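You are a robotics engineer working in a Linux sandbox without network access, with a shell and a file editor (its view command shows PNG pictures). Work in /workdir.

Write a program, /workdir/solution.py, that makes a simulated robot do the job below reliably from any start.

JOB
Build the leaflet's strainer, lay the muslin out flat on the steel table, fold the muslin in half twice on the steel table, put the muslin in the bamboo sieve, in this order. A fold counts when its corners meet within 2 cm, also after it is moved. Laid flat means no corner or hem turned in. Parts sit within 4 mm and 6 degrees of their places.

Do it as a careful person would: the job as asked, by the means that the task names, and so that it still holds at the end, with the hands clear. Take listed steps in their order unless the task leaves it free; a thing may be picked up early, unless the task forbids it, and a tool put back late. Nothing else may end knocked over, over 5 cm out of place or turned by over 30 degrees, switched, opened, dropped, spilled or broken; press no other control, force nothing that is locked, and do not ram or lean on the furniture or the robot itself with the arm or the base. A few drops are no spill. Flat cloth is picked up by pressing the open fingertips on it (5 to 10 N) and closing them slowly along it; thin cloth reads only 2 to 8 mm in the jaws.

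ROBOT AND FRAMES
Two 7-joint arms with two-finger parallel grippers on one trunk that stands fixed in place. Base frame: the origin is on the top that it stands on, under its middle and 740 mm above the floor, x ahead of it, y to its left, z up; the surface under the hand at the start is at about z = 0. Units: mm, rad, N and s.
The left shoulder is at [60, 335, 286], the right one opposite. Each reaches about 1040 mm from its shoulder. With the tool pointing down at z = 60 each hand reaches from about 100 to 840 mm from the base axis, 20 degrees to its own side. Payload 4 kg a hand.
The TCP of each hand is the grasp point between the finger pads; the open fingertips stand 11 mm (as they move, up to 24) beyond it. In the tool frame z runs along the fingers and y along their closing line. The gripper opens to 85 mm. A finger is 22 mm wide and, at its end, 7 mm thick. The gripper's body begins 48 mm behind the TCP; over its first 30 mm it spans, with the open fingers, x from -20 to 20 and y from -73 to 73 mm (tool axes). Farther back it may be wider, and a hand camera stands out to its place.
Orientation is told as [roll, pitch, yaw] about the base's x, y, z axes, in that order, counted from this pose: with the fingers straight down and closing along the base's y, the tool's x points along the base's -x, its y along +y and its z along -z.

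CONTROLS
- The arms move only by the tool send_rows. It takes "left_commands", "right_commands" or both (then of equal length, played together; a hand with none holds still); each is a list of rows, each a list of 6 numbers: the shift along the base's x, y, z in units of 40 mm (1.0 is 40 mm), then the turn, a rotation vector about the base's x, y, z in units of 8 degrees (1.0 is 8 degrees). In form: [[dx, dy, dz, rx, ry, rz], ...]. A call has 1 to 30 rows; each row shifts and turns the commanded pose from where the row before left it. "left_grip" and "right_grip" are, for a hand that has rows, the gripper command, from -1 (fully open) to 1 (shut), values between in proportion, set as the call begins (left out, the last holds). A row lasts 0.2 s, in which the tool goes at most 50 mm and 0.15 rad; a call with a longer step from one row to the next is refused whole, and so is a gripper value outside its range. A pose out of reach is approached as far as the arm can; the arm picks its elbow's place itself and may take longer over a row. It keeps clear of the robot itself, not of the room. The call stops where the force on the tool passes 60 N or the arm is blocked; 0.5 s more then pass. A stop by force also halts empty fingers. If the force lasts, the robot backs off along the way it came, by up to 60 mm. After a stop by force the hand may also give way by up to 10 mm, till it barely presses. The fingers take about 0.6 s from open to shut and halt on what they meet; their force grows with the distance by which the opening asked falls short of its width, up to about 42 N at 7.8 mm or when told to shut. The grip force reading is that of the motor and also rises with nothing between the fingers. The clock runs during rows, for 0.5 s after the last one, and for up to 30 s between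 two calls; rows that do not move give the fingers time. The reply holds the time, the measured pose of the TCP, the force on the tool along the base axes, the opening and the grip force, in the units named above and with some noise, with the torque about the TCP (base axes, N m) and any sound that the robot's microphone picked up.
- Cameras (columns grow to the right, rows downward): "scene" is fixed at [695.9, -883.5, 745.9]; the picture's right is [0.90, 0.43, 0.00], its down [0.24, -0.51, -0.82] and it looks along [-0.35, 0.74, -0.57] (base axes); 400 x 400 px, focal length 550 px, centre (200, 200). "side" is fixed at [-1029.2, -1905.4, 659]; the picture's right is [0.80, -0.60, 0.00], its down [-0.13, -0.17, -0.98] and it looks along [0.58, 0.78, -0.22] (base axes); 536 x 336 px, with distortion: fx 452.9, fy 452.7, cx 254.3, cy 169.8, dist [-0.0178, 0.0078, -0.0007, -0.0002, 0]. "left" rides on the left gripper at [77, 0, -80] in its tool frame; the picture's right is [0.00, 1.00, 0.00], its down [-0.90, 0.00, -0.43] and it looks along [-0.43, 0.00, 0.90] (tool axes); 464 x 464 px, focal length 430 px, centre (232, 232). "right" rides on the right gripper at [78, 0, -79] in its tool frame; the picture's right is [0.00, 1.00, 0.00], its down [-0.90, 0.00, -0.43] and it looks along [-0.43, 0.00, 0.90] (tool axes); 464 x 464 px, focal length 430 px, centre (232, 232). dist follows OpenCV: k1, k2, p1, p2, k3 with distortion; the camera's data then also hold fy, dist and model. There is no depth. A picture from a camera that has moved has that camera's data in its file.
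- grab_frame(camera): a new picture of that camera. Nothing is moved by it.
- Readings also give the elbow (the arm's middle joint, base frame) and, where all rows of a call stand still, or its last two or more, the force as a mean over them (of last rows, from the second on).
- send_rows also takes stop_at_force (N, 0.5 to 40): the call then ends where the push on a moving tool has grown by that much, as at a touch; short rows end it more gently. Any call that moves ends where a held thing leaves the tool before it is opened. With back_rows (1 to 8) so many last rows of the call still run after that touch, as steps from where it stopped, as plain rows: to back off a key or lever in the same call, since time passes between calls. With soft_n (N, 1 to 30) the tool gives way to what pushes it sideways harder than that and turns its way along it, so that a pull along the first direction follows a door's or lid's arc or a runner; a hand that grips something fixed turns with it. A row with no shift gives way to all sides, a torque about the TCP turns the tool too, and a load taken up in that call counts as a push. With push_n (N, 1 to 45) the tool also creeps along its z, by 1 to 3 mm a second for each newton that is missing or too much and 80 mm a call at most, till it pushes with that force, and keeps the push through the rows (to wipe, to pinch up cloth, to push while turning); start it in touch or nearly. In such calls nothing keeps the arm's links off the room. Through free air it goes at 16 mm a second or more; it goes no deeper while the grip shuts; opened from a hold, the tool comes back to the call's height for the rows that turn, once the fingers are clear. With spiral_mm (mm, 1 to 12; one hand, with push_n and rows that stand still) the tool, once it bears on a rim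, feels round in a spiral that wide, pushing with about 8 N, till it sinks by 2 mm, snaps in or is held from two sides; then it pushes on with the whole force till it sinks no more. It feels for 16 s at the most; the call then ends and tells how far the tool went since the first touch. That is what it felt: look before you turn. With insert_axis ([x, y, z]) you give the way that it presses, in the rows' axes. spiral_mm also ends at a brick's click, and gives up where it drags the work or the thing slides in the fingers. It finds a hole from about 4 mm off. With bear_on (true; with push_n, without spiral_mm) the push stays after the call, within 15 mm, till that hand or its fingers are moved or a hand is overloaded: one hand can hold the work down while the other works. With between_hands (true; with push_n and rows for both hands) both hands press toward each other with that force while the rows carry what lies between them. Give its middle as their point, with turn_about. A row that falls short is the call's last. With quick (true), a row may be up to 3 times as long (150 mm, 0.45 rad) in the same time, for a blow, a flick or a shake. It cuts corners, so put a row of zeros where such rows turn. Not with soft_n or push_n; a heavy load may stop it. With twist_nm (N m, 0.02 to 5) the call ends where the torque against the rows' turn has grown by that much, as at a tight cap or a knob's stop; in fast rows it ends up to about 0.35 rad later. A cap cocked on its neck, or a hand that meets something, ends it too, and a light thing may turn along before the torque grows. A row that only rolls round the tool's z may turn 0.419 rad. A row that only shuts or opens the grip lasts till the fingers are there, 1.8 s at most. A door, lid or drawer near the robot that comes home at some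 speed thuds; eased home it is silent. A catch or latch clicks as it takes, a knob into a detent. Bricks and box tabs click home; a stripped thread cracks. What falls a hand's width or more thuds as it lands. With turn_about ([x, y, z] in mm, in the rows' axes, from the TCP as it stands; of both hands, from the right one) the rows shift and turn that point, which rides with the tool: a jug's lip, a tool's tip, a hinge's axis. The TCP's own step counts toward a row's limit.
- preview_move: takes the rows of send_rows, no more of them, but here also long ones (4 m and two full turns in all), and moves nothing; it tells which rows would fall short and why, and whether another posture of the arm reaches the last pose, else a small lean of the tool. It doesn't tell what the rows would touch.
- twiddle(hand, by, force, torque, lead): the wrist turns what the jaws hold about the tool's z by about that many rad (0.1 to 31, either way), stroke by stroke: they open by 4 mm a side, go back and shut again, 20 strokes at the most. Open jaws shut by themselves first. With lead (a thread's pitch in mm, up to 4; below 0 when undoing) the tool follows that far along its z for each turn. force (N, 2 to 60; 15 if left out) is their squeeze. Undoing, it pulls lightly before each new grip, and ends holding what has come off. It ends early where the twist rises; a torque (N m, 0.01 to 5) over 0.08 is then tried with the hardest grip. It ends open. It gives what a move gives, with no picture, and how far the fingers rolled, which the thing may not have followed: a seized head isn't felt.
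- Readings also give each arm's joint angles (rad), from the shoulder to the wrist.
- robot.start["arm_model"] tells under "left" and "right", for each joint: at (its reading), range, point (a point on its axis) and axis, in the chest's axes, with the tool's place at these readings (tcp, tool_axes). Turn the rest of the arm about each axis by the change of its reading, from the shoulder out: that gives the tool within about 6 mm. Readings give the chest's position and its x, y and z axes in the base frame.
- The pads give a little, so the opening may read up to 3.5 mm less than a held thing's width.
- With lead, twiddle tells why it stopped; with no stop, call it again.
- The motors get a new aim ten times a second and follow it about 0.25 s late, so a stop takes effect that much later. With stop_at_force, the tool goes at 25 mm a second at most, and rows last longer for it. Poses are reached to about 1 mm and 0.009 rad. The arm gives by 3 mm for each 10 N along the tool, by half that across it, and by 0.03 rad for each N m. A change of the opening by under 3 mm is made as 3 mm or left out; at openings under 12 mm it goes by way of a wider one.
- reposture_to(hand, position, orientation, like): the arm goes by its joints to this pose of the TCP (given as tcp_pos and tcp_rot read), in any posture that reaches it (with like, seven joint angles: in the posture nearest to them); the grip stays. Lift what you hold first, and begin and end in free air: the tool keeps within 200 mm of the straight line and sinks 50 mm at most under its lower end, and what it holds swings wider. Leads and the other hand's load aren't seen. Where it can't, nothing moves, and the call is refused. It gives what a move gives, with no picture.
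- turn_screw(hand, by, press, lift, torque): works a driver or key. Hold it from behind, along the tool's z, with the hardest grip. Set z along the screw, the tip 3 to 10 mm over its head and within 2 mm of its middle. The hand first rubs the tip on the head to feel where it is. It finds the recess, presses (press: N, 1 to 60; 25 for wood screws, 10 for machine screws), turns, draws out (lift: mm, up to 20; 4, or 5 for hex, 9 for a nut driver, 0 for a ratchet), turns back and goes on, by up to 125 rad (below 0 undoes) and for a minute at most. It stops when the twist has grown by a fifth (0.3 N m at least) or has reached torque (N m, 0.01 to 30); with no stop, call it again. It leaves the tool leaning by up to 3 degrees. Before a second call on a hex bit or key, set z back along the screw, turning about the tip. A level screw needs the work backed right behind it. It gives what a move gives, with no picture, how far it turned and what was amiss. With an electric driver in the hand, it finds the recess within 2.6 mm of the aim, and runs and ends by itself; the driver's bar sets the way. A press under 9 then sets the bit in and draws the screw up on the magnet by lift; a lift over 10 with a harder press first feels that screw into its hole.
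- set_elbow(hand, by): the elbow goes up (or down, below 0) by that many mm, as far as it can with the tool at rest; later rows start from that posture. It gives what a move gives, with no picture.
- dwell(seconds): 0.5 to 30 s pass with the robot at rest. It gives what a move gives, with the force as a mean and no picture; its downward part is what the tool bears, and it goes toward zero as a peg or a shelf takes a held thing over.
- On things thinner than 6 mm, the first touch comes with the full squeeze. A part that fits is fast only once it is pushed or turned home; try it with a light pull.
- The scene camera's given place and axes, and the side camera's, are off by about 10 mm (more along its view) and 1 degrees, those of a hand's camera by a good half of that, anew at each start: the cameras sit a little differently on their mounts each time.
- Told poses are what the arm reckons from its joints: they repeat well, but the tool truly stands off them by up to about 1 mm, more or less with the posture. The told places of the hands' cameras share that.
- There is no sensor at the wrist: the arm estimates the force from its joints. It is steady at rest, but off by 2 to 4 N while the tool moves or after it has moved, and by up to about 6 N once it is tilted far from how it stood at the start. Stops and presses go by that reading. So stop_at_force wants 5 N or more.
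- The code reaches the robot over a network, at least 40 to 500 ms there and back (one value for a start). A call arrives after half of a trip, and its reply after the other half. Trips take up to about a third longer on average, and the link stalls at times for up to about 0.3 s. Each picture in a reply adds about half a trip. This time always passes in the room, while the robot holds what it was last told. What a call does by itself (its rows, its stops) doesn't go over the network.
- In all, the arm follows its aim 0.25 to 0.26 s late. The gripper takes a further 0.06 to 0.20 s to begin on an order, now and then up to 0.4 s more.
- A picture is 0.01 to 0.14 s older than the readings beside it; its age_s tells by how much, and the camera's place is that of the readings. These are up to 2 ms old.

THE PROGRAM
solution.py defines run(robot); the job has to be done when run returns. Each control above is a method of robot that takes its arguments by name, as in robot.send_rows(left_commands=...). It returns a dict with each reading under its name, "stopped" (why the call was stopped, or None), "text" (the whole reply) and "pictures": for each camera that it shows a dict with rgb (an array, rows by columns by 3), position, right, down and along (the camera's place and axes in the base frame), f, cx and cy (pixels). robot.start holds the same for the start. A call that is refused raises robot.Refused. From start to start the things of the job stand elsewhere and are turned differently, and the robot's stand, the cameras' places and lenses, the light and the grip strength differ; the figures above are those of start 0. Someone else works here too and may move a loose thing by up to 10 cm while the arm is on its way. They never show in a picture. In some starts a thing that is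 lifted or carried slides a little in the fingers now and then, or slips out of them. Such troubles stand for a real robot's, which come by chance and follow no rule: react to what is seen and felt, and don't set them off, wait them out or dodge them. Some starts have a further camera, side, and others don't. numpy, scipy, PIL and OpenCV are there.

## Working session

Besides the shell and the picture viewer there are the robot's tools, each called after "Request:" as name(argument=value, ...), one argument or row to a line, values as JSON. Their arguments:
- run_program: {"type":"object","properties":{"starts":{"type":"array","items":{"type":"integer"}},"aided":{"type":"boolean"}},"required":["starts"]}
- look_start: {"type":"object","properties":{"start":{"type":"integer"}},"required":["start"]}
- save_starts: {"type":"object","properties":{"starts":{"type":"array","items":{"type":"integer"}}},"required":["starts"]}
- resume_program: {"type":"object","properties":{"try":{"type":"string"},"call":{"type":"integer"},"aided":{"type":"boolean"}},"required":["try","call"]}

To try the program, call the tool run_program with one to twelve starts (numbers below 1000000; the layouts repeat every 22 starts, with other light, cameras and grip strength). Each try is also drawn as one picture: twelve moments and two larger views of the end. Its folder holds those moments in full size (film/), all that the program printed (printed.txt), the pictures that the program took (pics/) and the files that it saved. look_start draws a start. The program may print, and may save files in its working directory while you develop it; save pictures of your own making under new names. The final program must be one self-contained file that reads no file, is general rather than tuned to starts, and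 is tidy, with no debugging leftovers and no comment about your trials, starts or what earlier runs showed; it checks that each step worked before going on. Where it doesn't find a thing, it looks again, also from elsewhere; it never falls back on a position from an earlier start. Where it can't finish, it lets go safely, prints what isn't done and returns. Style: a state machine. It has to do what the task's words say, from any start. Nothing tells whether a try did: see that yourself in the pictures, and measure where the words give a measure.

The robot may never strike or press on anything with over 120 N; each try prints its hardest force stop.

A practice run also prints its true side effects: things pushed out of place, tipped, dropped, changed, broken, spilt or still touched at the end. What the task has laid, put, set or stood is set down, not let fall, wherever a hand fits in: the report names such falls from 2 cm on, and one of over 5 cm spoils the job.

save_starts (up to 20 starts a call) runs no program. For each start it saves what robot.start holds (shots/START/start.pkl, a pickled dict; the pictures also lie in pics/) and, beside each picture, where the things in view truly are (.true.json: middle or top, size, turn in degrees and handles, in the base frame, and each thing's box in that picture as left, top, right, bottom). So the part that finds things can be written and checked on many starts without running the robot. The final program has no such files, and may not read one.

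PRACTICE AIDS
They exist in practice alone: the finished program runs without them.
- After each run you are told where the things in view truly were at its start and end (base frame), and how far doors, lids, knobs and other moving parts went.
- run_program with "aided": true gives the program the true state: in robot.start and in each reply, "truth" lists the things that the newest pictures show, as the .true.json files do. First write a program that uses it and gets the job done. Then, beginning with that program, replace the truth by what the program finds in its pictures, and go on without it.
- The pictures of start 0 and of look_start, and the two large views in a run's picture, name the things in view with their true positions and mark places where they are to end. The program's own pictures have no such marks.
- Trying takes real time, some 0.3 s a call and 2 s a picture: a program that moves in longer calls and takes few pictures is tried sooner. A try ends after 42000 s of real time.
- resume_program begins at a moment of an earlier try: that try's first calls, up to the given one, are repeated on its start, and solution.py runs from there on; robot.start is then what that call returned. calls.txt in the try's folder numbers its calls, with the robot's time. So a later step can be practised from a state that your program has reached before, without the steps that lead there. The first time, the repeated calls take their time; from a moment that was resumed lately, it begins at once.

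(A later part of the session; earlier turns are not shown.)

```bash
cd /workdir; ls; ls src tools tmp; wc -l src/*.py; cat src/10_geometry.py
```

```text
log.txt
parts
pics
runs
shots
solution.py
src
start0
tmp
tools
src:
10_geometry.py
20_vision.py
30_outline.py
40_motion.py
50_strainer.py
60_muslin.py
shim.py
x_build.py

tmp:
40_old.py
60_old.py
60_old2.py
l.txt
o1.txt
o2.txt
r.py
r_fold.py
r_full.py
s.py
sc0.png
sc12.png
st.py
t.py
v.png
v2.png

tools:
col.py
fake.py
grip.py
lg.sh
lib.py
looks.py
mk.sh
mont.py
moved.py
pk.py
slips.py
sp.py
st.py
summ.py
t2.py
t3.py
t_plan.py
t_rigid.py
zoom.py
  102 src/10_geometry.py
  305 src/20_vision.py
  129 src/30_outline.py
  284 src/40_motion.py
  241 src/50_strainer.py
  402 src/60_muslin.py
   27 src/shim.py
   15 src/x_build.py
 1505 total
"""Builds the strainer, spreads the muslin, folds it twice and lays it in the sieve.

Lengths are in mm and angles in degrees, in the base frame. A pose is an array
[x, y, z, yaw, pitch, roll]; for a thing, x, y, z is the middle of its underside.
"""
import itertools
from dataclasses import dataclass, field
from functools import cached_property
from typing import Callable

import cv2
import numpy as np
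from scipy.ndimage import gaussian_filter1d
from scipy.optimize import least_squares
from scipy.signal import find_peaks
from scipy.spatial.transform import Rotation

HANDS = ("left", "right")
OTHER = {"left": "right", "right": "left"}
SIDE = {"left": 1, "right": -1}
YAW, PITCH, ROLL = 3, 4, 5


class Setback(Exception):
    """A step did not work, but may be tried again."""


# ---------------------------------------------------------------- geometry

def pose(x=0.0, y=0.0, z=0.0, yaw=0.0, pitch=0.0, roll=0.0):
    return np.array([x, y, z, yaw, pitch, roll], float)


def axes_of(p):
    """The rotation matrix of a pose."""
    (cy, cp, cr), (sy, sp, sr) = np.cos(np.radians(p[3:])), np.sin(np.radians(p[3:]))
    return np.array([[cy * cp, cy * sp * sr - sy * cr, cy * sp * cr + sy * sr],
                     [sy * cp, sy * sp * sr + cy * cr, sy * sp * cr - cy * sr],
                     [-sp, cp * sr, cp * cr]])


def to_base(p, points):
    return np.asarray(points, float) @ axes_of(p).T + p[:3]


def to_local(p, points):
    return (np.asarray(points, float) - p[:3]) @ axes_of(p)


def pose_from(place, axes, yaw_near):
    roll, pitch, yaw = Rotation.from_matrix(axes).as_euler("xyz", degrees=True)
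    return pose(*place, yaw_near + wrap(yaw - yaw_near), pitch, roll)


def placed(frame, local):
    """A pose that is given in this frame, in the base frame."""
    return pose_from(to_base(frame, local[:3]), axes_of(frame) @ axes_of(local), frame[3] + local[3])


def seen_from(frame, p):
    """A pose that is given in the base frame, in this frame."""
    return pose_from(to_local(frame, p[:3]), axes_of(frame).T @ axes_of(p), p[3] - frame[3])


def wrap(angle, period=360.0):
    return (angle + period / 2) % period - period / 2


def length(v):
    return np.linalg.norm(v, axis=-1)


def unit(v):
    v = np.asarray(v, float)
    return v / (length(v)[..., None] + 1e-9)


def heading(v):
    return np.degrees(np.arctan2(v[1], v[0]))


def direction(angle):
    return np.array([np.cos(np.radians(angle)), np.sin(np.radians(angle))])


def across(v):
    """A vector of the plane, turned a quarter to the left."""
    return np.stack([-v[..., 1], v[..., 0]], axis=-1)


def at_height(points, z):
    points = np.asarray(points, float)[..., :2]
    return np.concatenate([points, np.broadcast_to(z, points.shape[:-1])[..., None]], axis=-1)


def box_corners(box):
    return np.array(list(itertools.product(*box)), float)


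def between(a, b, count):
    """So many evenly spaced poses after a, up to b."""
    return a + np.multiply.outer(np.arange(1, count + 1) / count, b - a)
```

```bash
cd /workdir; cat src/20_vision.py
```

```text
# ---------------------------------------------------------------- pictures

@dataclass(frozen=True)
class Grid:
    """A map of the table top: rows run along x, columns along y."""
    low: tuple
    high: tuple
    cell: float

    @cached_property
    def points(self):
        spans = [np.arange(a, b, self.cell) for a, b in zip(self.low, self.high)]
        return np.stack(np.meshgrid(*spans, indexing="ij"), axis=-1)

    def pixel(self, points):
        return ((np.asarray(points)[..., :2] - self.low) / self.cell)[..., ::-1]

    def place(self, pixels):
        return np.asarray(pixels)[..., ::-1] * self.cell + self.low


ROOM = Grid((-100, -620), (800, 700), 3.0)


def sample(image, pixels):
    """The image's values at an array (n, m, 2) of pixels, and 0 outside it."""
    pixels = np.clip(pixels, -1e4, 1e4).astype(np.float32)
    return cv2.remap(image.astype(np.float32), pixels[..., 0], pixels[..., 1], cv2.INTER_LINEAR)


class View:
    """A hand camera's picture, with that camera's mounting error and, once known, its colour cast."""

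    def __init__(self, picture, hand, mount, cast=None):
        self.hand, self.mount, self.known_cast = hand, mount, cast
        self.rgb = np.asarray(picture["rgb"], np.float32)
        self.told_place = np.array(picture["position"], float)
        self.told_axes = np.array([picture["right"], picture["down"], picture["along"]], float).T
        self.focal, self.centre = picture["f"], np.array([picture["cx"], picture["cy"]]) - 0.5
        self.clear = np.zeros(self.rgb.shape[:2], np.uint8)
        self.clear[2:-2, 2:-2] = 1

    def camera(self, mount=None):
        mount = self.mount if mount is None else mount
        return self.told_place + self.told_axes @ mount[:3], self.told_axes @ axes_of(mount)

    def project(self, points, mount=None):
        place, axes = self.camera(mount)
        local = (np.asarray(points) - place) @ axes
        return self.centre + self.focal * local[..., :2] / np.maximum(local[..., 2:], 1.0)

    def rays(self, pixels):
        return unit(at_height((np.asarray(pixels) - self.centre) / self.focal, 1.0) @ self.camera()[1].T)

    def hide(self, points):
        """Leaves out what a solid with these corners covers."""
        place, axes = self.camera()
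        ahead = points[(points - place) @ axes[:, 2] > 15]
        if len(ahead) > 2:
            cv2.fillConvexPoly(self.clear, cv2.convexHull(self.project(ahead).astype(np.int32)), 0)

    def from_above(self, image, grid, z):
        """The image laid on the plane at height z, and where on it the camera has a clear view."""
        pixels = self.project(at_height(grid.points, z))
        seen = sample(self.clear, pixels) > 0.99
        return sample(image, pixels) * seen, seen

    @cached_property
    def cast(self):
        """The steel's colour in this picture."""
        logs = np.log(cv2.GaussianBlur(self.rgb, (0, 0), 1.0) + 1)
        red, yellow = logs[..., 0] - logs[..., 1], logs[..., 1] - logs[..., 2]
        grey = (self.clear > 0) & (logs[..., 1] > 4) & (self.rgb.max(axis=2) < 245)
        counts, reds, yellows = np.histogram2d(red[grey], yellow[grey], 50, [(-0.2, 0.14), (-0.26, 0.14)])
        i, j = np.unravel_index(cv2.GaussianBlur(counts, (0, 0), 2).argmax(), counts.shape)
        return np.exp([reds[i:i + 2].mean(), 0, -yellows[j:j + 2].mean()])

    @cached_property
    def balanced(self):
        """The picture, coloured so that the steel is grey."""
        return self.rgb / np.float32(self.cast if self.known_cast is None else self.known_cast)

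    @cached_property
    def tint(self):
        """How much redder and how much yellower each pixel is than the steel."""
        r, g, b = cv2.split(np.log(cv2.GaussianBlur(self.balanced, (0, 0), 0.8) + 8))
        return r - g, g - b

    @cached_property
    def warmth(self):
        """Red against blue, little changed by shade."""
        r, _, b = cv2.split(cv2.GaussianBlur(self.balanced, (0, 0), 0.6))
        return (r - b) / (r + b + 250)


def finger_boxes(opening):
    """The room that the two fingers take, in the hand's frame."""
    return [((-15, 15), ((opening / 2 - 3) * side, (opening / 2 + thickness) * side), (opening / 7 + low, 45))
            for side in (-1, 1) for thickness, low in ((20, -27), (45, 0))]


# ---------------------------------------------------------------- rigid parts

@dataclass(frozen=True)
class Shape:
    name: str
    boxes: tuple               # each as its spans along x, y and z
    period: float              # the turn after which it looks the same
    warm: int = 1              # 1 where it is redder than the steel, -1 where it is bluer
    coloured: Callable = None  # tells from a pixel's tint whether it may be of this part

    @cached_property
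    def size(self):
        return np.ptp(np.vstack([box_corners(box) for box in self.boxes]), axis=0)


def batten(bar_y, bar_z, half_width, height):
    """A bar with a block at each end."""
    blocks = [(x, (-half_width, half_width), (0.5, height)) for x in ((121, 133.5), (-133.5, -121))]
    return Shape("batten", (((-121, 121), bar_y, bar_z), *blocks), 180, 1,
                 lambda red, yellow: (red > 0.2) & (yellow < red + 0.06))


PAN = Shape("pan", (((-120, 120), (-95, 95), (0, 75)),), 180, -1,
            lambda red, yellow: red + yellow < -0.35)
SIEVE = Shape("sieve", (((-108, 108), (-108, 108), (0, 42)),), 90, 1,
              lambda red, yellow: (red > 0.08) & (red < 0.4) & (yellow > 0.27) & (yellow > red))
BATTEN = batten((-7.5, 7.5), (0.5, 17), 11.5, 25)
BATTEN_ON_ITS_SIDE = batten((-12.5, 4.5), (4, 19), 12.5, 23)  # with its underside towards -y
BATTEN_OVERTURNED = batten((-7.5, 7.5), (8, 25), 11.5, 25)
LEAFLET = Shape("leaflet", (((0, 8), (-210, 210), (0, 297)), ((0, 165), (-160, 160), (90, 200))), 360)
LEAFLET_LEAN = 26

ON_A_TOP = pose(300, 300, 0.01, 60, 0.01, 0.01)     # how far a fit may change each part of a pose
ANYHOW = pose(30, 30, 10, 15, 5, 0.01)
MOUNT_PLAY = pose(6, 6, 8, 0.7, 0.7, 0.7)


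@dataclass(eq=False)
class Thing:
    shape: Shape
    pose: np.ndarray
    play: np.ndarray = field(default_factory=ON_A_TOP.copy)
    seen: float = 0.0   # how much of its outline was in view: 1 is once round
    match: float = 0.0  # the share of that which lay on an edge in the picture

    @property
    def found(self):
        return self.seen > 0.45 and self.match > 0.6

    def solids(self, margin=0.0):
        return [to_base(self.pose, box_corners(np.array(box) + [-margin, margin])) for box in self.shape.boxes]


def outline_points(thing, view):
    """Points of the thing's silhouette in its own frame, and their outward normals in the picture."""
    corners = [box_corners(box) for box in thing.shape.boxes]
    pixels = [view.project(to_base(thing.pose, c)).astype(np.float32) for c in corners]
    hulls = [cv2.convexHull(p, returnPoints=False)[:, 0] for p in pixels]
    points, normals = [], []
    for k, hull in enumerate(hulls):
        others = [pixels[j][hulls[j]] for j in range(len(hulls)) if j != k]
        for a, b in zip(hull, np.roll(hull, -1)):
            edge = corners[k][b] - corners[k][a]
            count = int(min(length(edge) / 3, length(pixels[k][b] - pixels[k][a]) / 2.5))
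            along = corners[k][a] + np.outer((np.arange(count) + 1) / (count + 1), edge)
            normal = -across(unit(pixels[k][b] - pixels[k][a]))
            for point, pixel in zip(along, view.project(to_base(thing.pose, along))):
                if all(cv2.pointPolygonTest(other, tuple(pixel), True) < -2 for other in others):
                    points.append(point)
                    normals.append(normal)
    return np.reshape(points, (-1, 3)), np.reshape(normals, (-1, 2))


def find_edges(thing, view, reach):
    """Pairs the silhouette's points with the colour edges found within `reach` pixels of them."""
    points, normals = outline_points(thing, view)
    if not len(points):
        return points, normals, normals, 0.0, 0.0
    steps = np.arange(-reach - 1, reach + 1.01, 0.25)
    places = to_base(thing.pose, points)
    pixels = view.project(places)
    strides = normals * np.maximum(1, 330 / length(places - view.told_place))[:, None]
    lines = pixels[:, None] + steps[:, None] * strides[:, None]
    visible = sample(view.clear, lines).min(axis=1) > 0.99
    profile = sample(view.warmth, lines) * thing.shape.warm
    drop = profile[:, :-8] - profile[:, 8:]
    peak = (drop * (1 - 0.4 * np.abs(steps[4:-4]) / reach)).argmax(axis=1)
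    height = drop[np.arange(len(drop)), peak]
    near = np.abs(np.arange(drop.shape[1]) - peak[:, None]) <= 8
    weights = np.maximum(drop - 0.5 * height[:, None], 0) * near + 1e-12
    offsets = weights @ steps[4:-4] / weights.sum(axis=1)
    good = visible & (height > 0.014)
    found = pixels + offsets[:, None] * strides
    return points[good], normals[good], found[good], visible.mean(), (good & (np.abs(offsets) < 1.6)).mean()


def fit(things, views, reaches=(14, 7, 4, 3), calibrate=False):
    """Moves the things, and with `calibrate` the cameras' mounts too, till the outlines fit the pictures."""
    mounts = {view.hand: view.mount for view in views} if calibrate else {}
    unknowns = [thing.pose for thing in things] + list(mounts.values())
    first = np.array([thing.pose for thing in things] + [pose() for _ in mounts])
    play = np.array([thing.play for thing in things] + [MOUNT_PLAY for _ in mounts])

    def misfit(change, edges, reach):
        values = first + change.reshape(-1, 6) * play
        mount_of = dict(zip(mounts, values[len(things):]))
        errors = np.concatenate([
            ((view.project(to_base(values[k], points), mount_of.get(view.hand)) - found) * normals).sum(axis=1)
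            for k, view, (points, normals, found, _, _) in edges])
        return np.concatenate([errors / (1 + (4 * errors / reach) ** 2) ** 0.35, 2 * change])

    for reach in reaches:
        edges = [(k, view, find_edges(thing, view, reach)) for k, thing in enumerate(things) for view in views]
        change = least_squares(misfit, ((unknowns - first) / play).ravel(), args=(edges, reach),
                               x_scale="jac", max_nfev=12).x
        for unknown, value in zip(unknowns, first + change.reshape(-1, 6) * play):
            unknown[:] = value
    for thing in things:
        seen, hit = np.sum([find_edges(thing, view, 3)[3:] for view in views], axis=0)
        thing.seen, thing.match = seen, hit / (seen + 1e-9)


def candidates(shape, views, z=0.0, count=3):
    """The likeliest places, by colour and size, of a part that stands at height z."""
    votes, seen = np.zeros((2,) + ROOM.points.shape[:2], np.float32)
    for view in views:
        colour, clear = view.from_above(shape.coloured(*view.tint), ROOM, z + shape.boxes[0][2][1])
        votes += (2 * colour - 1) * clear
        seen += clear
    votes /= np.maximum(seen, 1)
    half = np.array([shape.size[0], np.ptp(shape.boxes[0][1])]) / 2
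    offsets = Grid((-180, -180), (181, 181), ROOM.cell).points
    yaws, scores = np.arange(0, shape.period, 3.0), []
    for yaw in yaws:
        beyond = (np.abs(offsets @ axes_of(pose(yaw=yaw))[:2, :2]) - half).max(axis=-1)
        inside, rim = (beyond < 0) & (beyond > -30), (beyond > 5) & (beyond < 20)
        scores.append(cv2.filter2D(votes, -1, (inside / inside.sum() - rim / rim.sum()) / 2,
                                   borderType=cv2.BORDER_CONSTANT))
    best, turn, things = np.max(scores, axis=0), np.argmax(scores, axis=0), []
    while len(things) < count and best.max() > 0.35:
        cell = np.unravel_index(best.argmax(), best.shape)
        things.append(Thing(shape, pose(*ROOM.points[cell], z, yaws[turn[cell]])))
        local = to_local(things[-1].pose, at_height(ROOM.points, z))[..., :2]
        best[(np.abs(local) < half * [1.5, 1] + 14).all(axis=-1)] = 0
    return things


def find(shape, views, z=0.0, play=ON_A_TOP):
    """All parts of this shape that the views show standing at height z."""
    things = []
    for thing in candidates(shape, views, z):
        thing.play = play
        fit([thing], views)
        if thing.found and all(length((thing.pose - other.pose)[:2]) > 15 for other in things):
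            things.append(thing)
    return things


# ---------------------------------------------------------------- the room

def pale(red, yellow):
    return (np.abs(red) < 0.12) & (np.abs(yellow) < 0.22)


# Rows across the leaflet's lower drawings: how far up its face, from where to where, and the colour.
LEAFLET_PRINT = (
    (10, -200, 200, pale), (22, -148, -52, SIEVE.coloured), (25, 110, 200, pale), (44, 85, 148, PAN.coloured),
    (70, -205, -162, pale), (70, -148, -52, SIEVE.coloured), (70, -40, 30, pale), (70, 70, 135, SIEVE.coloured),
    (90, 42, 162, SIEVE.coloured), (90, 170, 205, pale), (114, -148, -52, SIEVE.coloured),
    (114, 65, 130, SIEVE.coloured), (134, 10, 200, pale))


def mapped(views, coloured, z=0.0):
    """For each place at height z, the share of the views of it that show this colour."""
    maps = [view.from_above(coloured(*view.tint), ROOM, z) for view in views]
    return sum(colour for colour, _ in maps) / np.maximum(sum(np.float32(seen) for _, seen in maps), 1)


def find_leaflet(views):
    """The leaflet, by its drawings."""
    maps = [mapped(views, coloured, up * np.cos(np.radians(LEAFLET_LEAN))) for up, _, _, coloured in LEAFLET_PRINT]
    offsets = Grid((-240, -240), (241, 241), ROOM.cell)
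    best, leaflet = 0.7 * len(maps), None
    for yaw in np.arange(-30, 30.1, 1.5):
        face, score = pose(yaw=yaw, pitch=LEAFLET_LEAN), 0.0
        for colour, (up, start, end, _) in zip(maps, LEAFLET_PRINT):
            a, b = np.round(offsets.pixel(to_base(face, [[0, start, up], [0, end, up]]))).astype(int)
            row = cv2.line(np.zeros(offsets.points.shape[:2], np.float32), a, b, 1.0)
            score = score + cv2.filter2D(colour, -1, row / row.sum(), borderType=cv2.BORDER_CONSTANT)
        score = cv2.GaussianBlur(score, (0, 0), 1)
        if score.max() > best:
            face[:2] = ROOM.points[np.unravel_index(score.argmax(), score.shape)]
            best, leaflet = score.max(), Thing(LEAFLET, face)
    return leaflet


def find_table(views):
    """The steel top's far edge (x), and its right and its left edge (y)."""
    steel = mapped(views, lambda red, yellow: (np.abs(red) < 0.07) & (np.abs(yellow) < 0.24)) > 0.4
    steel = cv2.morphologyEx(steel.astype(np.uint8), cv2.MORPH_OPEN, np.ones((6, 6), np.uint8))
    xs, ys = ROOM.points[steel.sum(axis=1) > 25, 0, 0], ROOM.points[0, steel.sum(axis=0) > 25, 1]
    return (xs.max(), ys.min(), ys.max()) if len(xs) and len(ys) else None
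```

```bash
cd /workdir; cat src/30_outline.py src/40_motion.py
```

```text
# ---------------------------------------------------------------- the muslin's outline

FINE = Grid((-20, -340), (700, 520), 1.5)


@dataclass
class Tip:
    """A place where the outline comes to a point."""
    place: np.ndarray
    outward: np.ndarray
    angle: float
    index: int


@dataclass
class Outline:
    points: np.ndarray   # 2 mm apart, anticlockwise
    hidden: np.ndarray   # those of them beyond which no camera could see

    @cached_property
    def area(self):
        return cv2.contourArea(self.points)

    @cached_property
    def middle(self):
        moments = cv2.moments(self.points)
        return np.array([moments["m10"], moments["m01"]]) / moments["m00"]

    @cached_property
    def box(self):
        """The corners of the smallest rectangle round it, anticlockwise, with a long side first."""
        corners = cv2.boxPoints(cv2.minAreaRect(self.points)).astype(float)
        corners = corners[np.argsort(heading((corners - corners.mean(axis=0)).T))]
        return np.roll(corners, -length(np.diff(corners[:3], axis=0)).argmax(), axis=0)

    @cached_property
    def size(self):
        return length(np.diff(self.box[:3], axis=0))

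    @cached_property
    def corners(self):
        """Where the lines of its four sides meet, in the order of the box's corners."""
        lines = []
        for a, b in zip(self.box, np.roll(self.box, -1, axis=0)):
            along, inside = (self.points - a) @ (b - a) / length(b - a) ** 2, (self.points - self.middle) @ across(b - a)
            side = self.points[(np.abs(along - 0.5) < 0.38) & (inside < 0)]
            way, point = cv2.fitLine(side, cv2.DIST_HUBER, 0, 0.01, 0.01).reshape(2, 2)
            lines.append(np.cross([*point, 1], [*way, 0]))
        meetings = np.cross(np.roll(lines, 1, axis=0), lines)
        return meetings[:, :2] / meetings[:, 2:]

    @cached_property
    def sides(self):
        return length(np.roll(self.corners, -1, axis=0) - self.corners)

    @cached_property
    def dents(self):
        """How far the outline stays from each of its corners."""
        return length(self.corners[:, None] - self.points).min(axis=1)

    @cached_property
    def tips(self):
        behind, ahead = (unit(sum(np.roll(self.points, way * k, axis=0) - self.points for k in range(8, 22)))
                         for way in (1, -1))
        angles = (heading(behind.T) - heading(ahead.T)) % 360
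        sharpest = np.min([np.roll(angles, k) for k in range(-11, 12)], axis=0)
        return [Tip(self.points[k].astype(float), -unit(behind[k] + ahead[k]), angles[k], k)
                for k in np.flatnonzero((angles == sharpest) & (angles < 155))]

    def stretch(self, first, second):
        """The outline's points from one tip on to another."""
        return np.roll(self.points, -first.index, axis=0)[:(second.index - first.index) % len(self.points) + 1]


def find_cloth(views, room):
    """The outline of what is warm in colour in every view of it and has a sharp edge, unlike the steel's reflections."""
    x, y = FINE.points.transpose(2, 0, 1)
    on_table = (x < room.wall - 10) & (y < room.left_edge - 6)
    maps, proofs = [], 0
    for view in views:
        for solid in room.solids():
            view.hide(solid)
        glare = cv2.GaussianBlur(view.rgb[..., 0], (0, 0), 0.8) > 246
        maps.append(view.from_above(np.maximum(view.warmth, np.where(glare, 0.06, -1)), FINE, 2))
        proofs = proofs + view.from_above(2 - glare, FINE, 2)[0]
    seen = on_table & (proofs > 1.5)
    warmth = np.min([np.where(clear, warm, 1) for warm, clear in maps], axis=0) * seen
    disc = cv2.getStructuringElement(cv2.MORPH_ELLIPSE, (9, 9))
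    smooth = cv2.GaussianBlur(warmth, (0, 0), 1)
    contrast = np.max([cv2.morphologyEx(cv2.GaussianBlur(warm, (0, 0), 1), cv2.MORPH_GRADIENT, disc)
                       * cv2.erode(np.uint8(clear), disc, iterations=2) for warm, clear in maps], axis=0)
    best, core = 3.0, None
    for level in np.arange(0.015, 0.061, 0.005):
        patches = cv2.morphologyEx(np.uint8((smooth > level) & (smooth < 0.13)), cv2.MORPH_OPEN, np.ones((3, 3)))
        for rim in cv2.findContours(patches, cv2.RETR_EXTERNAL, cv2.CHAIN_APPROX_NONE)[0]:
            score = (np.minimum(contrast[rim[:, 0, 1], rim[:, 0, 0]], 0.06) - 0.025).sum()
            if score > best and cv2.contourArea(rim) * FINE.cell ** 2 > 2500:
                best, core = score, cv2.fillPoly(np.zeros_like(patches), [rim], 1)
    if core is None:
        return None
    high, low = cv2.dilate(smooth, disc), cv2.erode(smooth, disc)
    edge = (2 * warmth > high + low) & (high - low > 0.025)
    cloth = (cv2.dilate(core, disc) & edge) | cv2.erode(core, np.ones((3, 3)))
    rim = max(cv2.findContours(cloth, cv2.RETR_EXTERNAL, cv2.CHAIN_APPROX_NONE)[0], key=len)[:, 0]
    points = gaussian_filter1d(FINE.place(rim), 1.2, axis=0, mode="wrap")
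    run = np.cumsum(length(points - np.roll(points, 1, axis=0)))
    points = np.column_stack([np.interp(np.arange(0, run[-1], 2), run, v, period=run[-1]) for v in points.T])
    hidden = sample(cv2.erode(np.uint8(seen), disc), FINE.pixel(points)[None])[0] < 0.5
    return Outline(np.float32(points), points[hidden])


def hem_beyond(view, point, outward, reach):
    """How far beyond the point the outermost sharp edge lies in a close view, or None. The steel's reflections are blurred."""
    steps = np.arange(-reach, reach, 0.3)
    lines = point + steps[:, None] * outward + np.arange(-8.5, 9, 0.5)[:, None, None] * across(outward)
    pixels = view.project(at_height(lines, 2))
    colours = sample(np.sqrt(view.balanced), pixels).reshape(7, 5, -1, 3).mean(axis=1)
    colours += 2 * (colours - colours.mean(axis=2, keepdims=True))
    fine, coarse = (gaussian_filter1d(colours, width, axis=1, order=1) for width in (2, 9))
    visible = cv2.erode(sample(view.clear, pixels), np.ones((1, 15))).reshape(7, 5, -1).min(axis=1) > 0.99
    found = []
    for sharpness in (length(fine) - length(coarse)) * visible:
        peaks, _ = find_peaks(sharpness, height=max(0.15, 0.2 * sharpness.max()))
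        found.extend(steps[peaks[-1:]])
    if len(found) > 3 and np.sort(np.abs(found - np.median(found)))[3] < 3:
        return np.median(found)
    return None


# ---------------------------------------------------------------- room and reach

SHOULDER = {hand: np.array([60.0, 335.0 * SIDE[hand], 286.0]) for hand in HANDS}
UPPER_ARM, FOREARM, HAND_LENGTH = 421, 314, 310
WIDE_OPEN = 85
PARKED = {"left": pose(400, 420, 320, 150), "right": pose(400, -440, 320, 210)}


def hand_balls(p, opening):
    """Balls (x, y, z, radius) that fill a hand, its camera and its wrist."""
    finger = opening / 2
    balls = [(-78, 0, 100, 20), (45, 0, 105, 24), (0, 0, 125, 40), (0, 0, 175, 38), (0, 0, 225, 38),
             (0, 0, 275, 48), (0, 0, 310, 55)]
    for side in (-1, 1):
        balls += [(-55, 28 * side, 155, 26), (0, 48 * side, 72, 22), (0, (finger + 18) * side, 32, 17),
                  (0, (finger + 2) * side, -6, 10)]
    balls = np.array(balls, float)
    return np.column_stack([to_base(p, balls[:, :3]), balls[:, 3]])


def gap(balls, others):
    return (length(balls[:, None, :3] - others[:, :3]) - balls[:, None, 3] - others[:, 3]).min()


def wrist_of(hand, p):
    """Where the wrist is, from the shoulder."""
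    return to_base(p, [0, 0, HAND_LENGTH]) - SHOULDER[hand]


def unwound(hand, p):
    """The pose with its yaw counted within the one turn that the wrist can make."""
    bearing = heading(wrist_of(hand, p))
    return pose(*p[:3], bearing + (p[3] - bearing) % 360, *p[4:])


def forearm_to(wrist):
    """The forearm's direction, with the elbow up."""
    reach = length(wrist)
    bend = np.clip((FOREARM ** 2 + reach ** 2 - UPPER_ARM ** 2) / (2 * FOREARM * reach), -1, 1)
    slope = np.arcsin(wrist[2] / reach) - np.arccos(bend)
    return np.append(unit(wrist[:2]) * np.cos(slope), np.sin(slope))


def arm_balls(hand, p, opening):
    """Balls that fill an arm and its hand."""
    wrist = wrist_of(hand, p)
    elbow = wrist - FOREARM * forearm_to(wrist)
    points = np.vstack([between(wrist, elbow, 4), between(elbow, 0.5 * elbow, 2)])
    return np.vstack([hand_balls(p, opening), np.column_stack([points + SHOULDER[hand], np.full(len(points), 55)])])


def strain(hand, p):
    """0 where the arm takes this pose with ease, 1 or more at its limits."""
    wrist = wrist_of(hand, p)
    reach, out = length(wrist), length(wrist[:2])
    kink = np.degrees(np.arccos(np.clip(-forearm_to(wrist) @ axes_of(p)[:, 2], -1, 1)))
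    twist = abs(p[3] - heading(wrist) - 180)
    return max(0.0, (300 - reach) / 45, (reach - 680) / 42, (270 - out) / 110, (kink - 95) / 20,
               (twist - 140) / 30, (abs(heading(wrist)) - 80) / 30)


class Room:
    """What the hands have to keep clear of."""

    POSTS = ((0, 0, 62, 120), (0, 0, 35, 800), (60, 330, 50, 340), (60, -330, 50, 340))  # x, y, radius, height

    def __init__(self):
        self.wall, self.right_edge, self.left_edge = np.inf, -np.inf, np.inf
        self.things = []

    def distances(self, points, ignore=()):
        """From each point to the nearest obstacle other than the table top."""
        nearest = self.wall - points[:, 0]
        for x, y, radius, height in self.POSTS:
            nearest = np.minimum(nearest, np.maximum(length(points[:, :2] - [x, y]) - radius, points[:, 2] - height))
        for thing in self.things:
            if thing not in ignore:
                local = to_local(thing.pose, points)
                for low, high in np.transpose(thing.shape.boxes, (0, 2, 1)):
                    beyond = np.maximum(low - local, local - high)
                    nearest = np.minimum(nearest, length(np.maximum(beyond, 0)) + np.minimum(beyond.max(axis=1), 0))
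        return nearest

    def solids(self):
        """The corners of everything that may block a view."""
        ring = direction(np.arange(0, 360, 30)).T
        posts = [np.vstack([at_height([x, y] + radius * ring, z) for z in (0, min(height, 340))])
                 for x, y, radius, height in self.POSTS]
        return posts + [thing.solids(4)[0] for thing in self.things]

    def clearance(self, balls, ignore=()):
        return (self.distances(balls[:, :3], ignore) - balls[:, 3]).min()


def find_way(start, goal, clear, moving):
    """Waypoints for a pair of hands: straight, else over the top, else where branches from both ends meet."""
    if clear(start, goal):
        return [goal]
    trees = [[start]], [[goal]]
    for rise in (0, 70, 150):
        up, over = start.copy(), goal.copy()
        up[:, 2] = over[:, 2] = np.maximum(start, goal)[:, 2] + rise * moving[:, 0]
        if clear(start, up) and clear(goal, over):
            if clear(up, over):
                return [up, over, goal]
            trees[0].append([start, up])
            trees[1].append([goal, over])
    chance = np.random.default_rng(0)
    for k in range(2500):
        near, far = trees[k % 2], trees[1 - k % 2]
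        branch = near[int(len(near) * chance.random() ** 2)]
        stride = chance.normal(size=(2, 6)) * pose(70, 70, 60, 25) * chance.random()
        node = branch[-1] + chance.random((2, 6)) ** 3 * (far[0][0] - branch[-1]) + moving * stride
        if clear(branch[-1], node):
            near.append(branch + [node])
            other = min(far, key=lambda other: length(other[-1] - node).sum() * (1 + chance.random()))
            if clear(node, other[-1]):
                way, kept = (near[-1] + other[::-1])[::1 - 2 * (k % 2)], [0]
                while kept[-1] < len(way) - 1:
                    reached = (j for j in range(len(way) - 1, kept[-1] + 1, -1) if clear(way[kept[-1]], way[j]))
                    kept.append(next(reached, kept[-1] + 1))
                return [way[j] for j in kept[1:]]
    return None


def eye_pose(target, distance, yaw, tilt=0.0):
    """The hand's pose in which its camera looks at the target, so far tilted from straight down."""
    p = pose(yaw=yaw, pitch=25.5 - tilt)
    p[:3] = to_base(pose(*target, yaw, -tilt), [0, 0, distance]) - axes_of(p) @ [-77, 0, 80]
    return p


# ---------------------------------------------------------------- the arms

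class Slipped(Setback):
    """What a hand held has left it."""


class Arms:
    def __init__(self, robot, room):
        self.robot, self.room = robot, room
        self.readings = robot.start
        self.mounts = {hand: pose() for hand in HANDS}
        self.casts = {}
        self.last_yaw = {hand: 180.0 for hand in HANDS}

    def pose(self, hand):
        roll, pitch, yaw = np.degrees(self.readings[hand + "_tcp_rot"])
        yaw = self.last_yaw[hand] + wrap(yaw - self.last_yaw[hand])
        return pose(*self.readings[hand + "_tcp_pos"], yaw, pitch, roll)

    def opening(self, hand):
        return self.readings[hand + "_gripper_width"]

    def force(self, hand):
        return np.array(self.readings[hand + "_contact_force"], float)

    def balls(self, hand):
        return hand_balls(self.pose(hand), self.opening(hand))

    def play(self, paths, grips=None, **options):
        """Takes the hands through their poses, one a row. Tells whether a touch ended it early."""
        rows = {}
        for hand, path in paths.items():
            path = np.vstack([self.pose(hand), path])
            turns = Rotation.from_matrix([axes_of(b) @ axes_of(a).T for a, b in zip(path, path[1:])])
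            rows[hand] = np.hstack([np.diff(path[:, :3], axis=0) / 40, turns.as_rotvec(degrees=True) / 8])
        options.update({hand + "_grip": 1 - 2 * opening / WIDE_OPEN for hand, opening in (grips or {}).items()})
        for first in range(0, max(map(len, rows.values())), 30):
            commands = {hand + "_commands": rows[hand][first:first + 30].tolist() for hand in rows}
            self.readings = self.robot.send_rows(**commands, **options)
            self.last_yaw.update({hand: path[first:first + 30][-1][3] for hand, path in paths.items()})
            stopped = self.readings["stopped"]
            if stopped:
                self.last_yaw.update({hand: unwound(hand, self.pose(hand))[3] for hand in paths})
                if "left the tool" in stopped:
                    raise Slipped(stopped)
                if not options.keys() & {"stop_at_force", "spiral_mm"}:
                    raise Setback(stopped)
                return True
        return False

    def move(self, routes, step=45.0, grips=None, rest=1, **options):
        """Moves each hand in straight lines through its pose or poses, `step` mm a row."""
        routes = {hand: np.vstack([self.pose(hand), route]) for hand, route in routes.items()}
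        paths = {hand: [] for hand in routes}
        for k in range(1, max(map(len, routes.values()))):
            legs = {hand: route[[min(k - 1, len(route) - 1), min(k, len(route) - 1)]] for hand, route in routes.items()}
            count = max(max(length((b - a)[:3]) / step, length((b - a)[3:]) / 7.5) for a, b in legs.values())
            for hand, (a, b) in legs.items():
                paths[hand].extend(between(a, b, int(count) + 1))
        return self.play({hand: path + path[-1:] * rest for hand, path in paths.items()}, grips, **options)

    def shift(self, hands, by, **options):
        return self.move({hand: self.pose(hand) + pose(*by) for hand in hands}, **options)

    def grip(self, hands, opening, **options):
        self.shift(hands, (0, 0, 0), grips={hand: opening for hand in hands}, **{"rest": 0, **options})

    def route(self, goals, opening=None, load=None, ignore=()):
        """For each of these hands, the poses by which it gets to its goal in the clear, with the balls of its load."""
        start = np.array([self.pose(hand) for hand in HANDS])
        goal = np.array([goals.get(hand, p) for hand, p in zip(HANDS, start)])

        def trouble(pair):
            bodies, values = [], []
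            for hand, p in zip(HANDS, pair):
                balls = arm_balls(hand, p, opening if hand in goals and opening else self.opening(hand))
                if hand in goals and load is not None:
                    balls = np.vstack([balls, np.column_stack([to_base(p, load[:, :3]), load[:, 3]])])
                if hand in goals:
                    values += [15 - self.room.clearance(balls, ignore), 70 - (balls[:, 2] - balls[:, 3]).min(),
                               30 * (strain(hand, p) - 0.9)]
                bodies.append(balls)
            return np.array(values + [20 - gap(*bodies)])

        limits = np.maximum(np.maximum(trouble(start), trouble(goal)), 0) + 2

        def clear(a, b):
            pairs = between(a, b, int(length(b - a).max() / 20) + 1)
            return all((trouble(pair) < limits).all() for pair in itertools.chain(pairs[::-5], pairs))

        way = find_way(start, goal, clear, np.array([[hand in goals] for hand in HANDS]))
        if way is None:
            raise Setback("there is no clear way for the hands")
        return {hand: [pair[HANDS.index(hand)] for pair in way] for hand in goals}

    def travel(self, goals, opening=None):
        """Takes empty hands through free air, and straightens an arm whose elbow has drifted on the way."""
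        grips = None if opening is None else {hand: opening for hand in goals}
        self.move(self.route(goals, opening), grips=grips, rest=2)
        for hand, goal in goals.items():
            awry = abs(self.readings[hand + "_joint angles"][2]) > 0.9 or length(self.pose(hand) - goal) > 8
            balls = self.balls(hand)
            if awry and goal[2] > 200 and min(self.room.clearance(balls), gap(balls, self.balls(OTHER[hand]))) > 90:
                self.reposture(hand, goal)
        self.check_arrival(goals)

    def check_arrival(self, goals):
        for hand, goal in goals.items():
            if length(self.pose(hand) - goal) > 8:
                raise Setback(f"the {hand} hand fell short of its place")

    def reposture(self, hand, p):
        """Goes to a pose in free air, with the elbow up and the wrist unwound."""
        bearing = heading(wrist_of(hand, p))
        like = [-SIDE[hand] * np.radians(bearing), 0.2, 0, 1.6, 0, 1.3, -SIDE[hand] * np.radians(p[3] - bearing - 180)]
        self.readings = self.robot.reposture_to(hand=hand, position=p[:3].tolist(), like=[float(v) for v in like],
                                                orientation=np.radians(wrap(p[:2:-1])).tolist())
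        self.last_yaw[hand] = p[3]

    def park(self, *hands):
        away = {hand: PARKED[hand] for hand in hands if length(self.pose(hand) - PARKED[hand]) > 8}
        if away:
            self.travel(away)

    def viewpoint(self, hand, target, distance, yaws=range(0, 360, 30), tilts=(0, 12, 25)):
        """The easiest of these poses for looking at the target. The first of the tilts is preferred."""
        def cost(p):
            balls = hand_balls(p, WIDE_OPEN)
            tight = max(0, 30 - self.room.clearance(balls), 50 - gap(balls, self.balls(OTHER[hand])))
            return (3 * strain(hand, p) ** 2 + tight / 10 + abs(p[3] - self.pose(hand)[3]) / 400
                    + abs(p[4] - poses[0][4]) / 60)

        poses = [unwound(hand, eye_pose(target, distance, yaw, tilt)) for tilt in tilts for yaw in yaws]
        return min(poses, key=cost)

    def look(self, hand):
        picture = self.robot.grab_frame(camera=hand)["pictures"][hand]
        view = View(picture, hand, self.mounts[hand], self.casts.get(hand))
        for box in finger_boxes(self.opening(hand)):
            view.hide(to_base(self.pose(hand), box_corners(box)))
        for *centre, radius in self.balls(OTHER[hand]):
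            view.hide(centre + box_corners([(-radius, radius)] * 3) @ view.told_axes.T)
        return view

    def look_from(self, viewpoints):
        self.travel(viewpoints, WIDE_OPEN)
        return [self.look(hand) for hand in viewpoints]

    def look_at(self, hand, *where, **how):
        return self.look_from({hand: self.viewpoint(hand, *where, **how)})[0]
```

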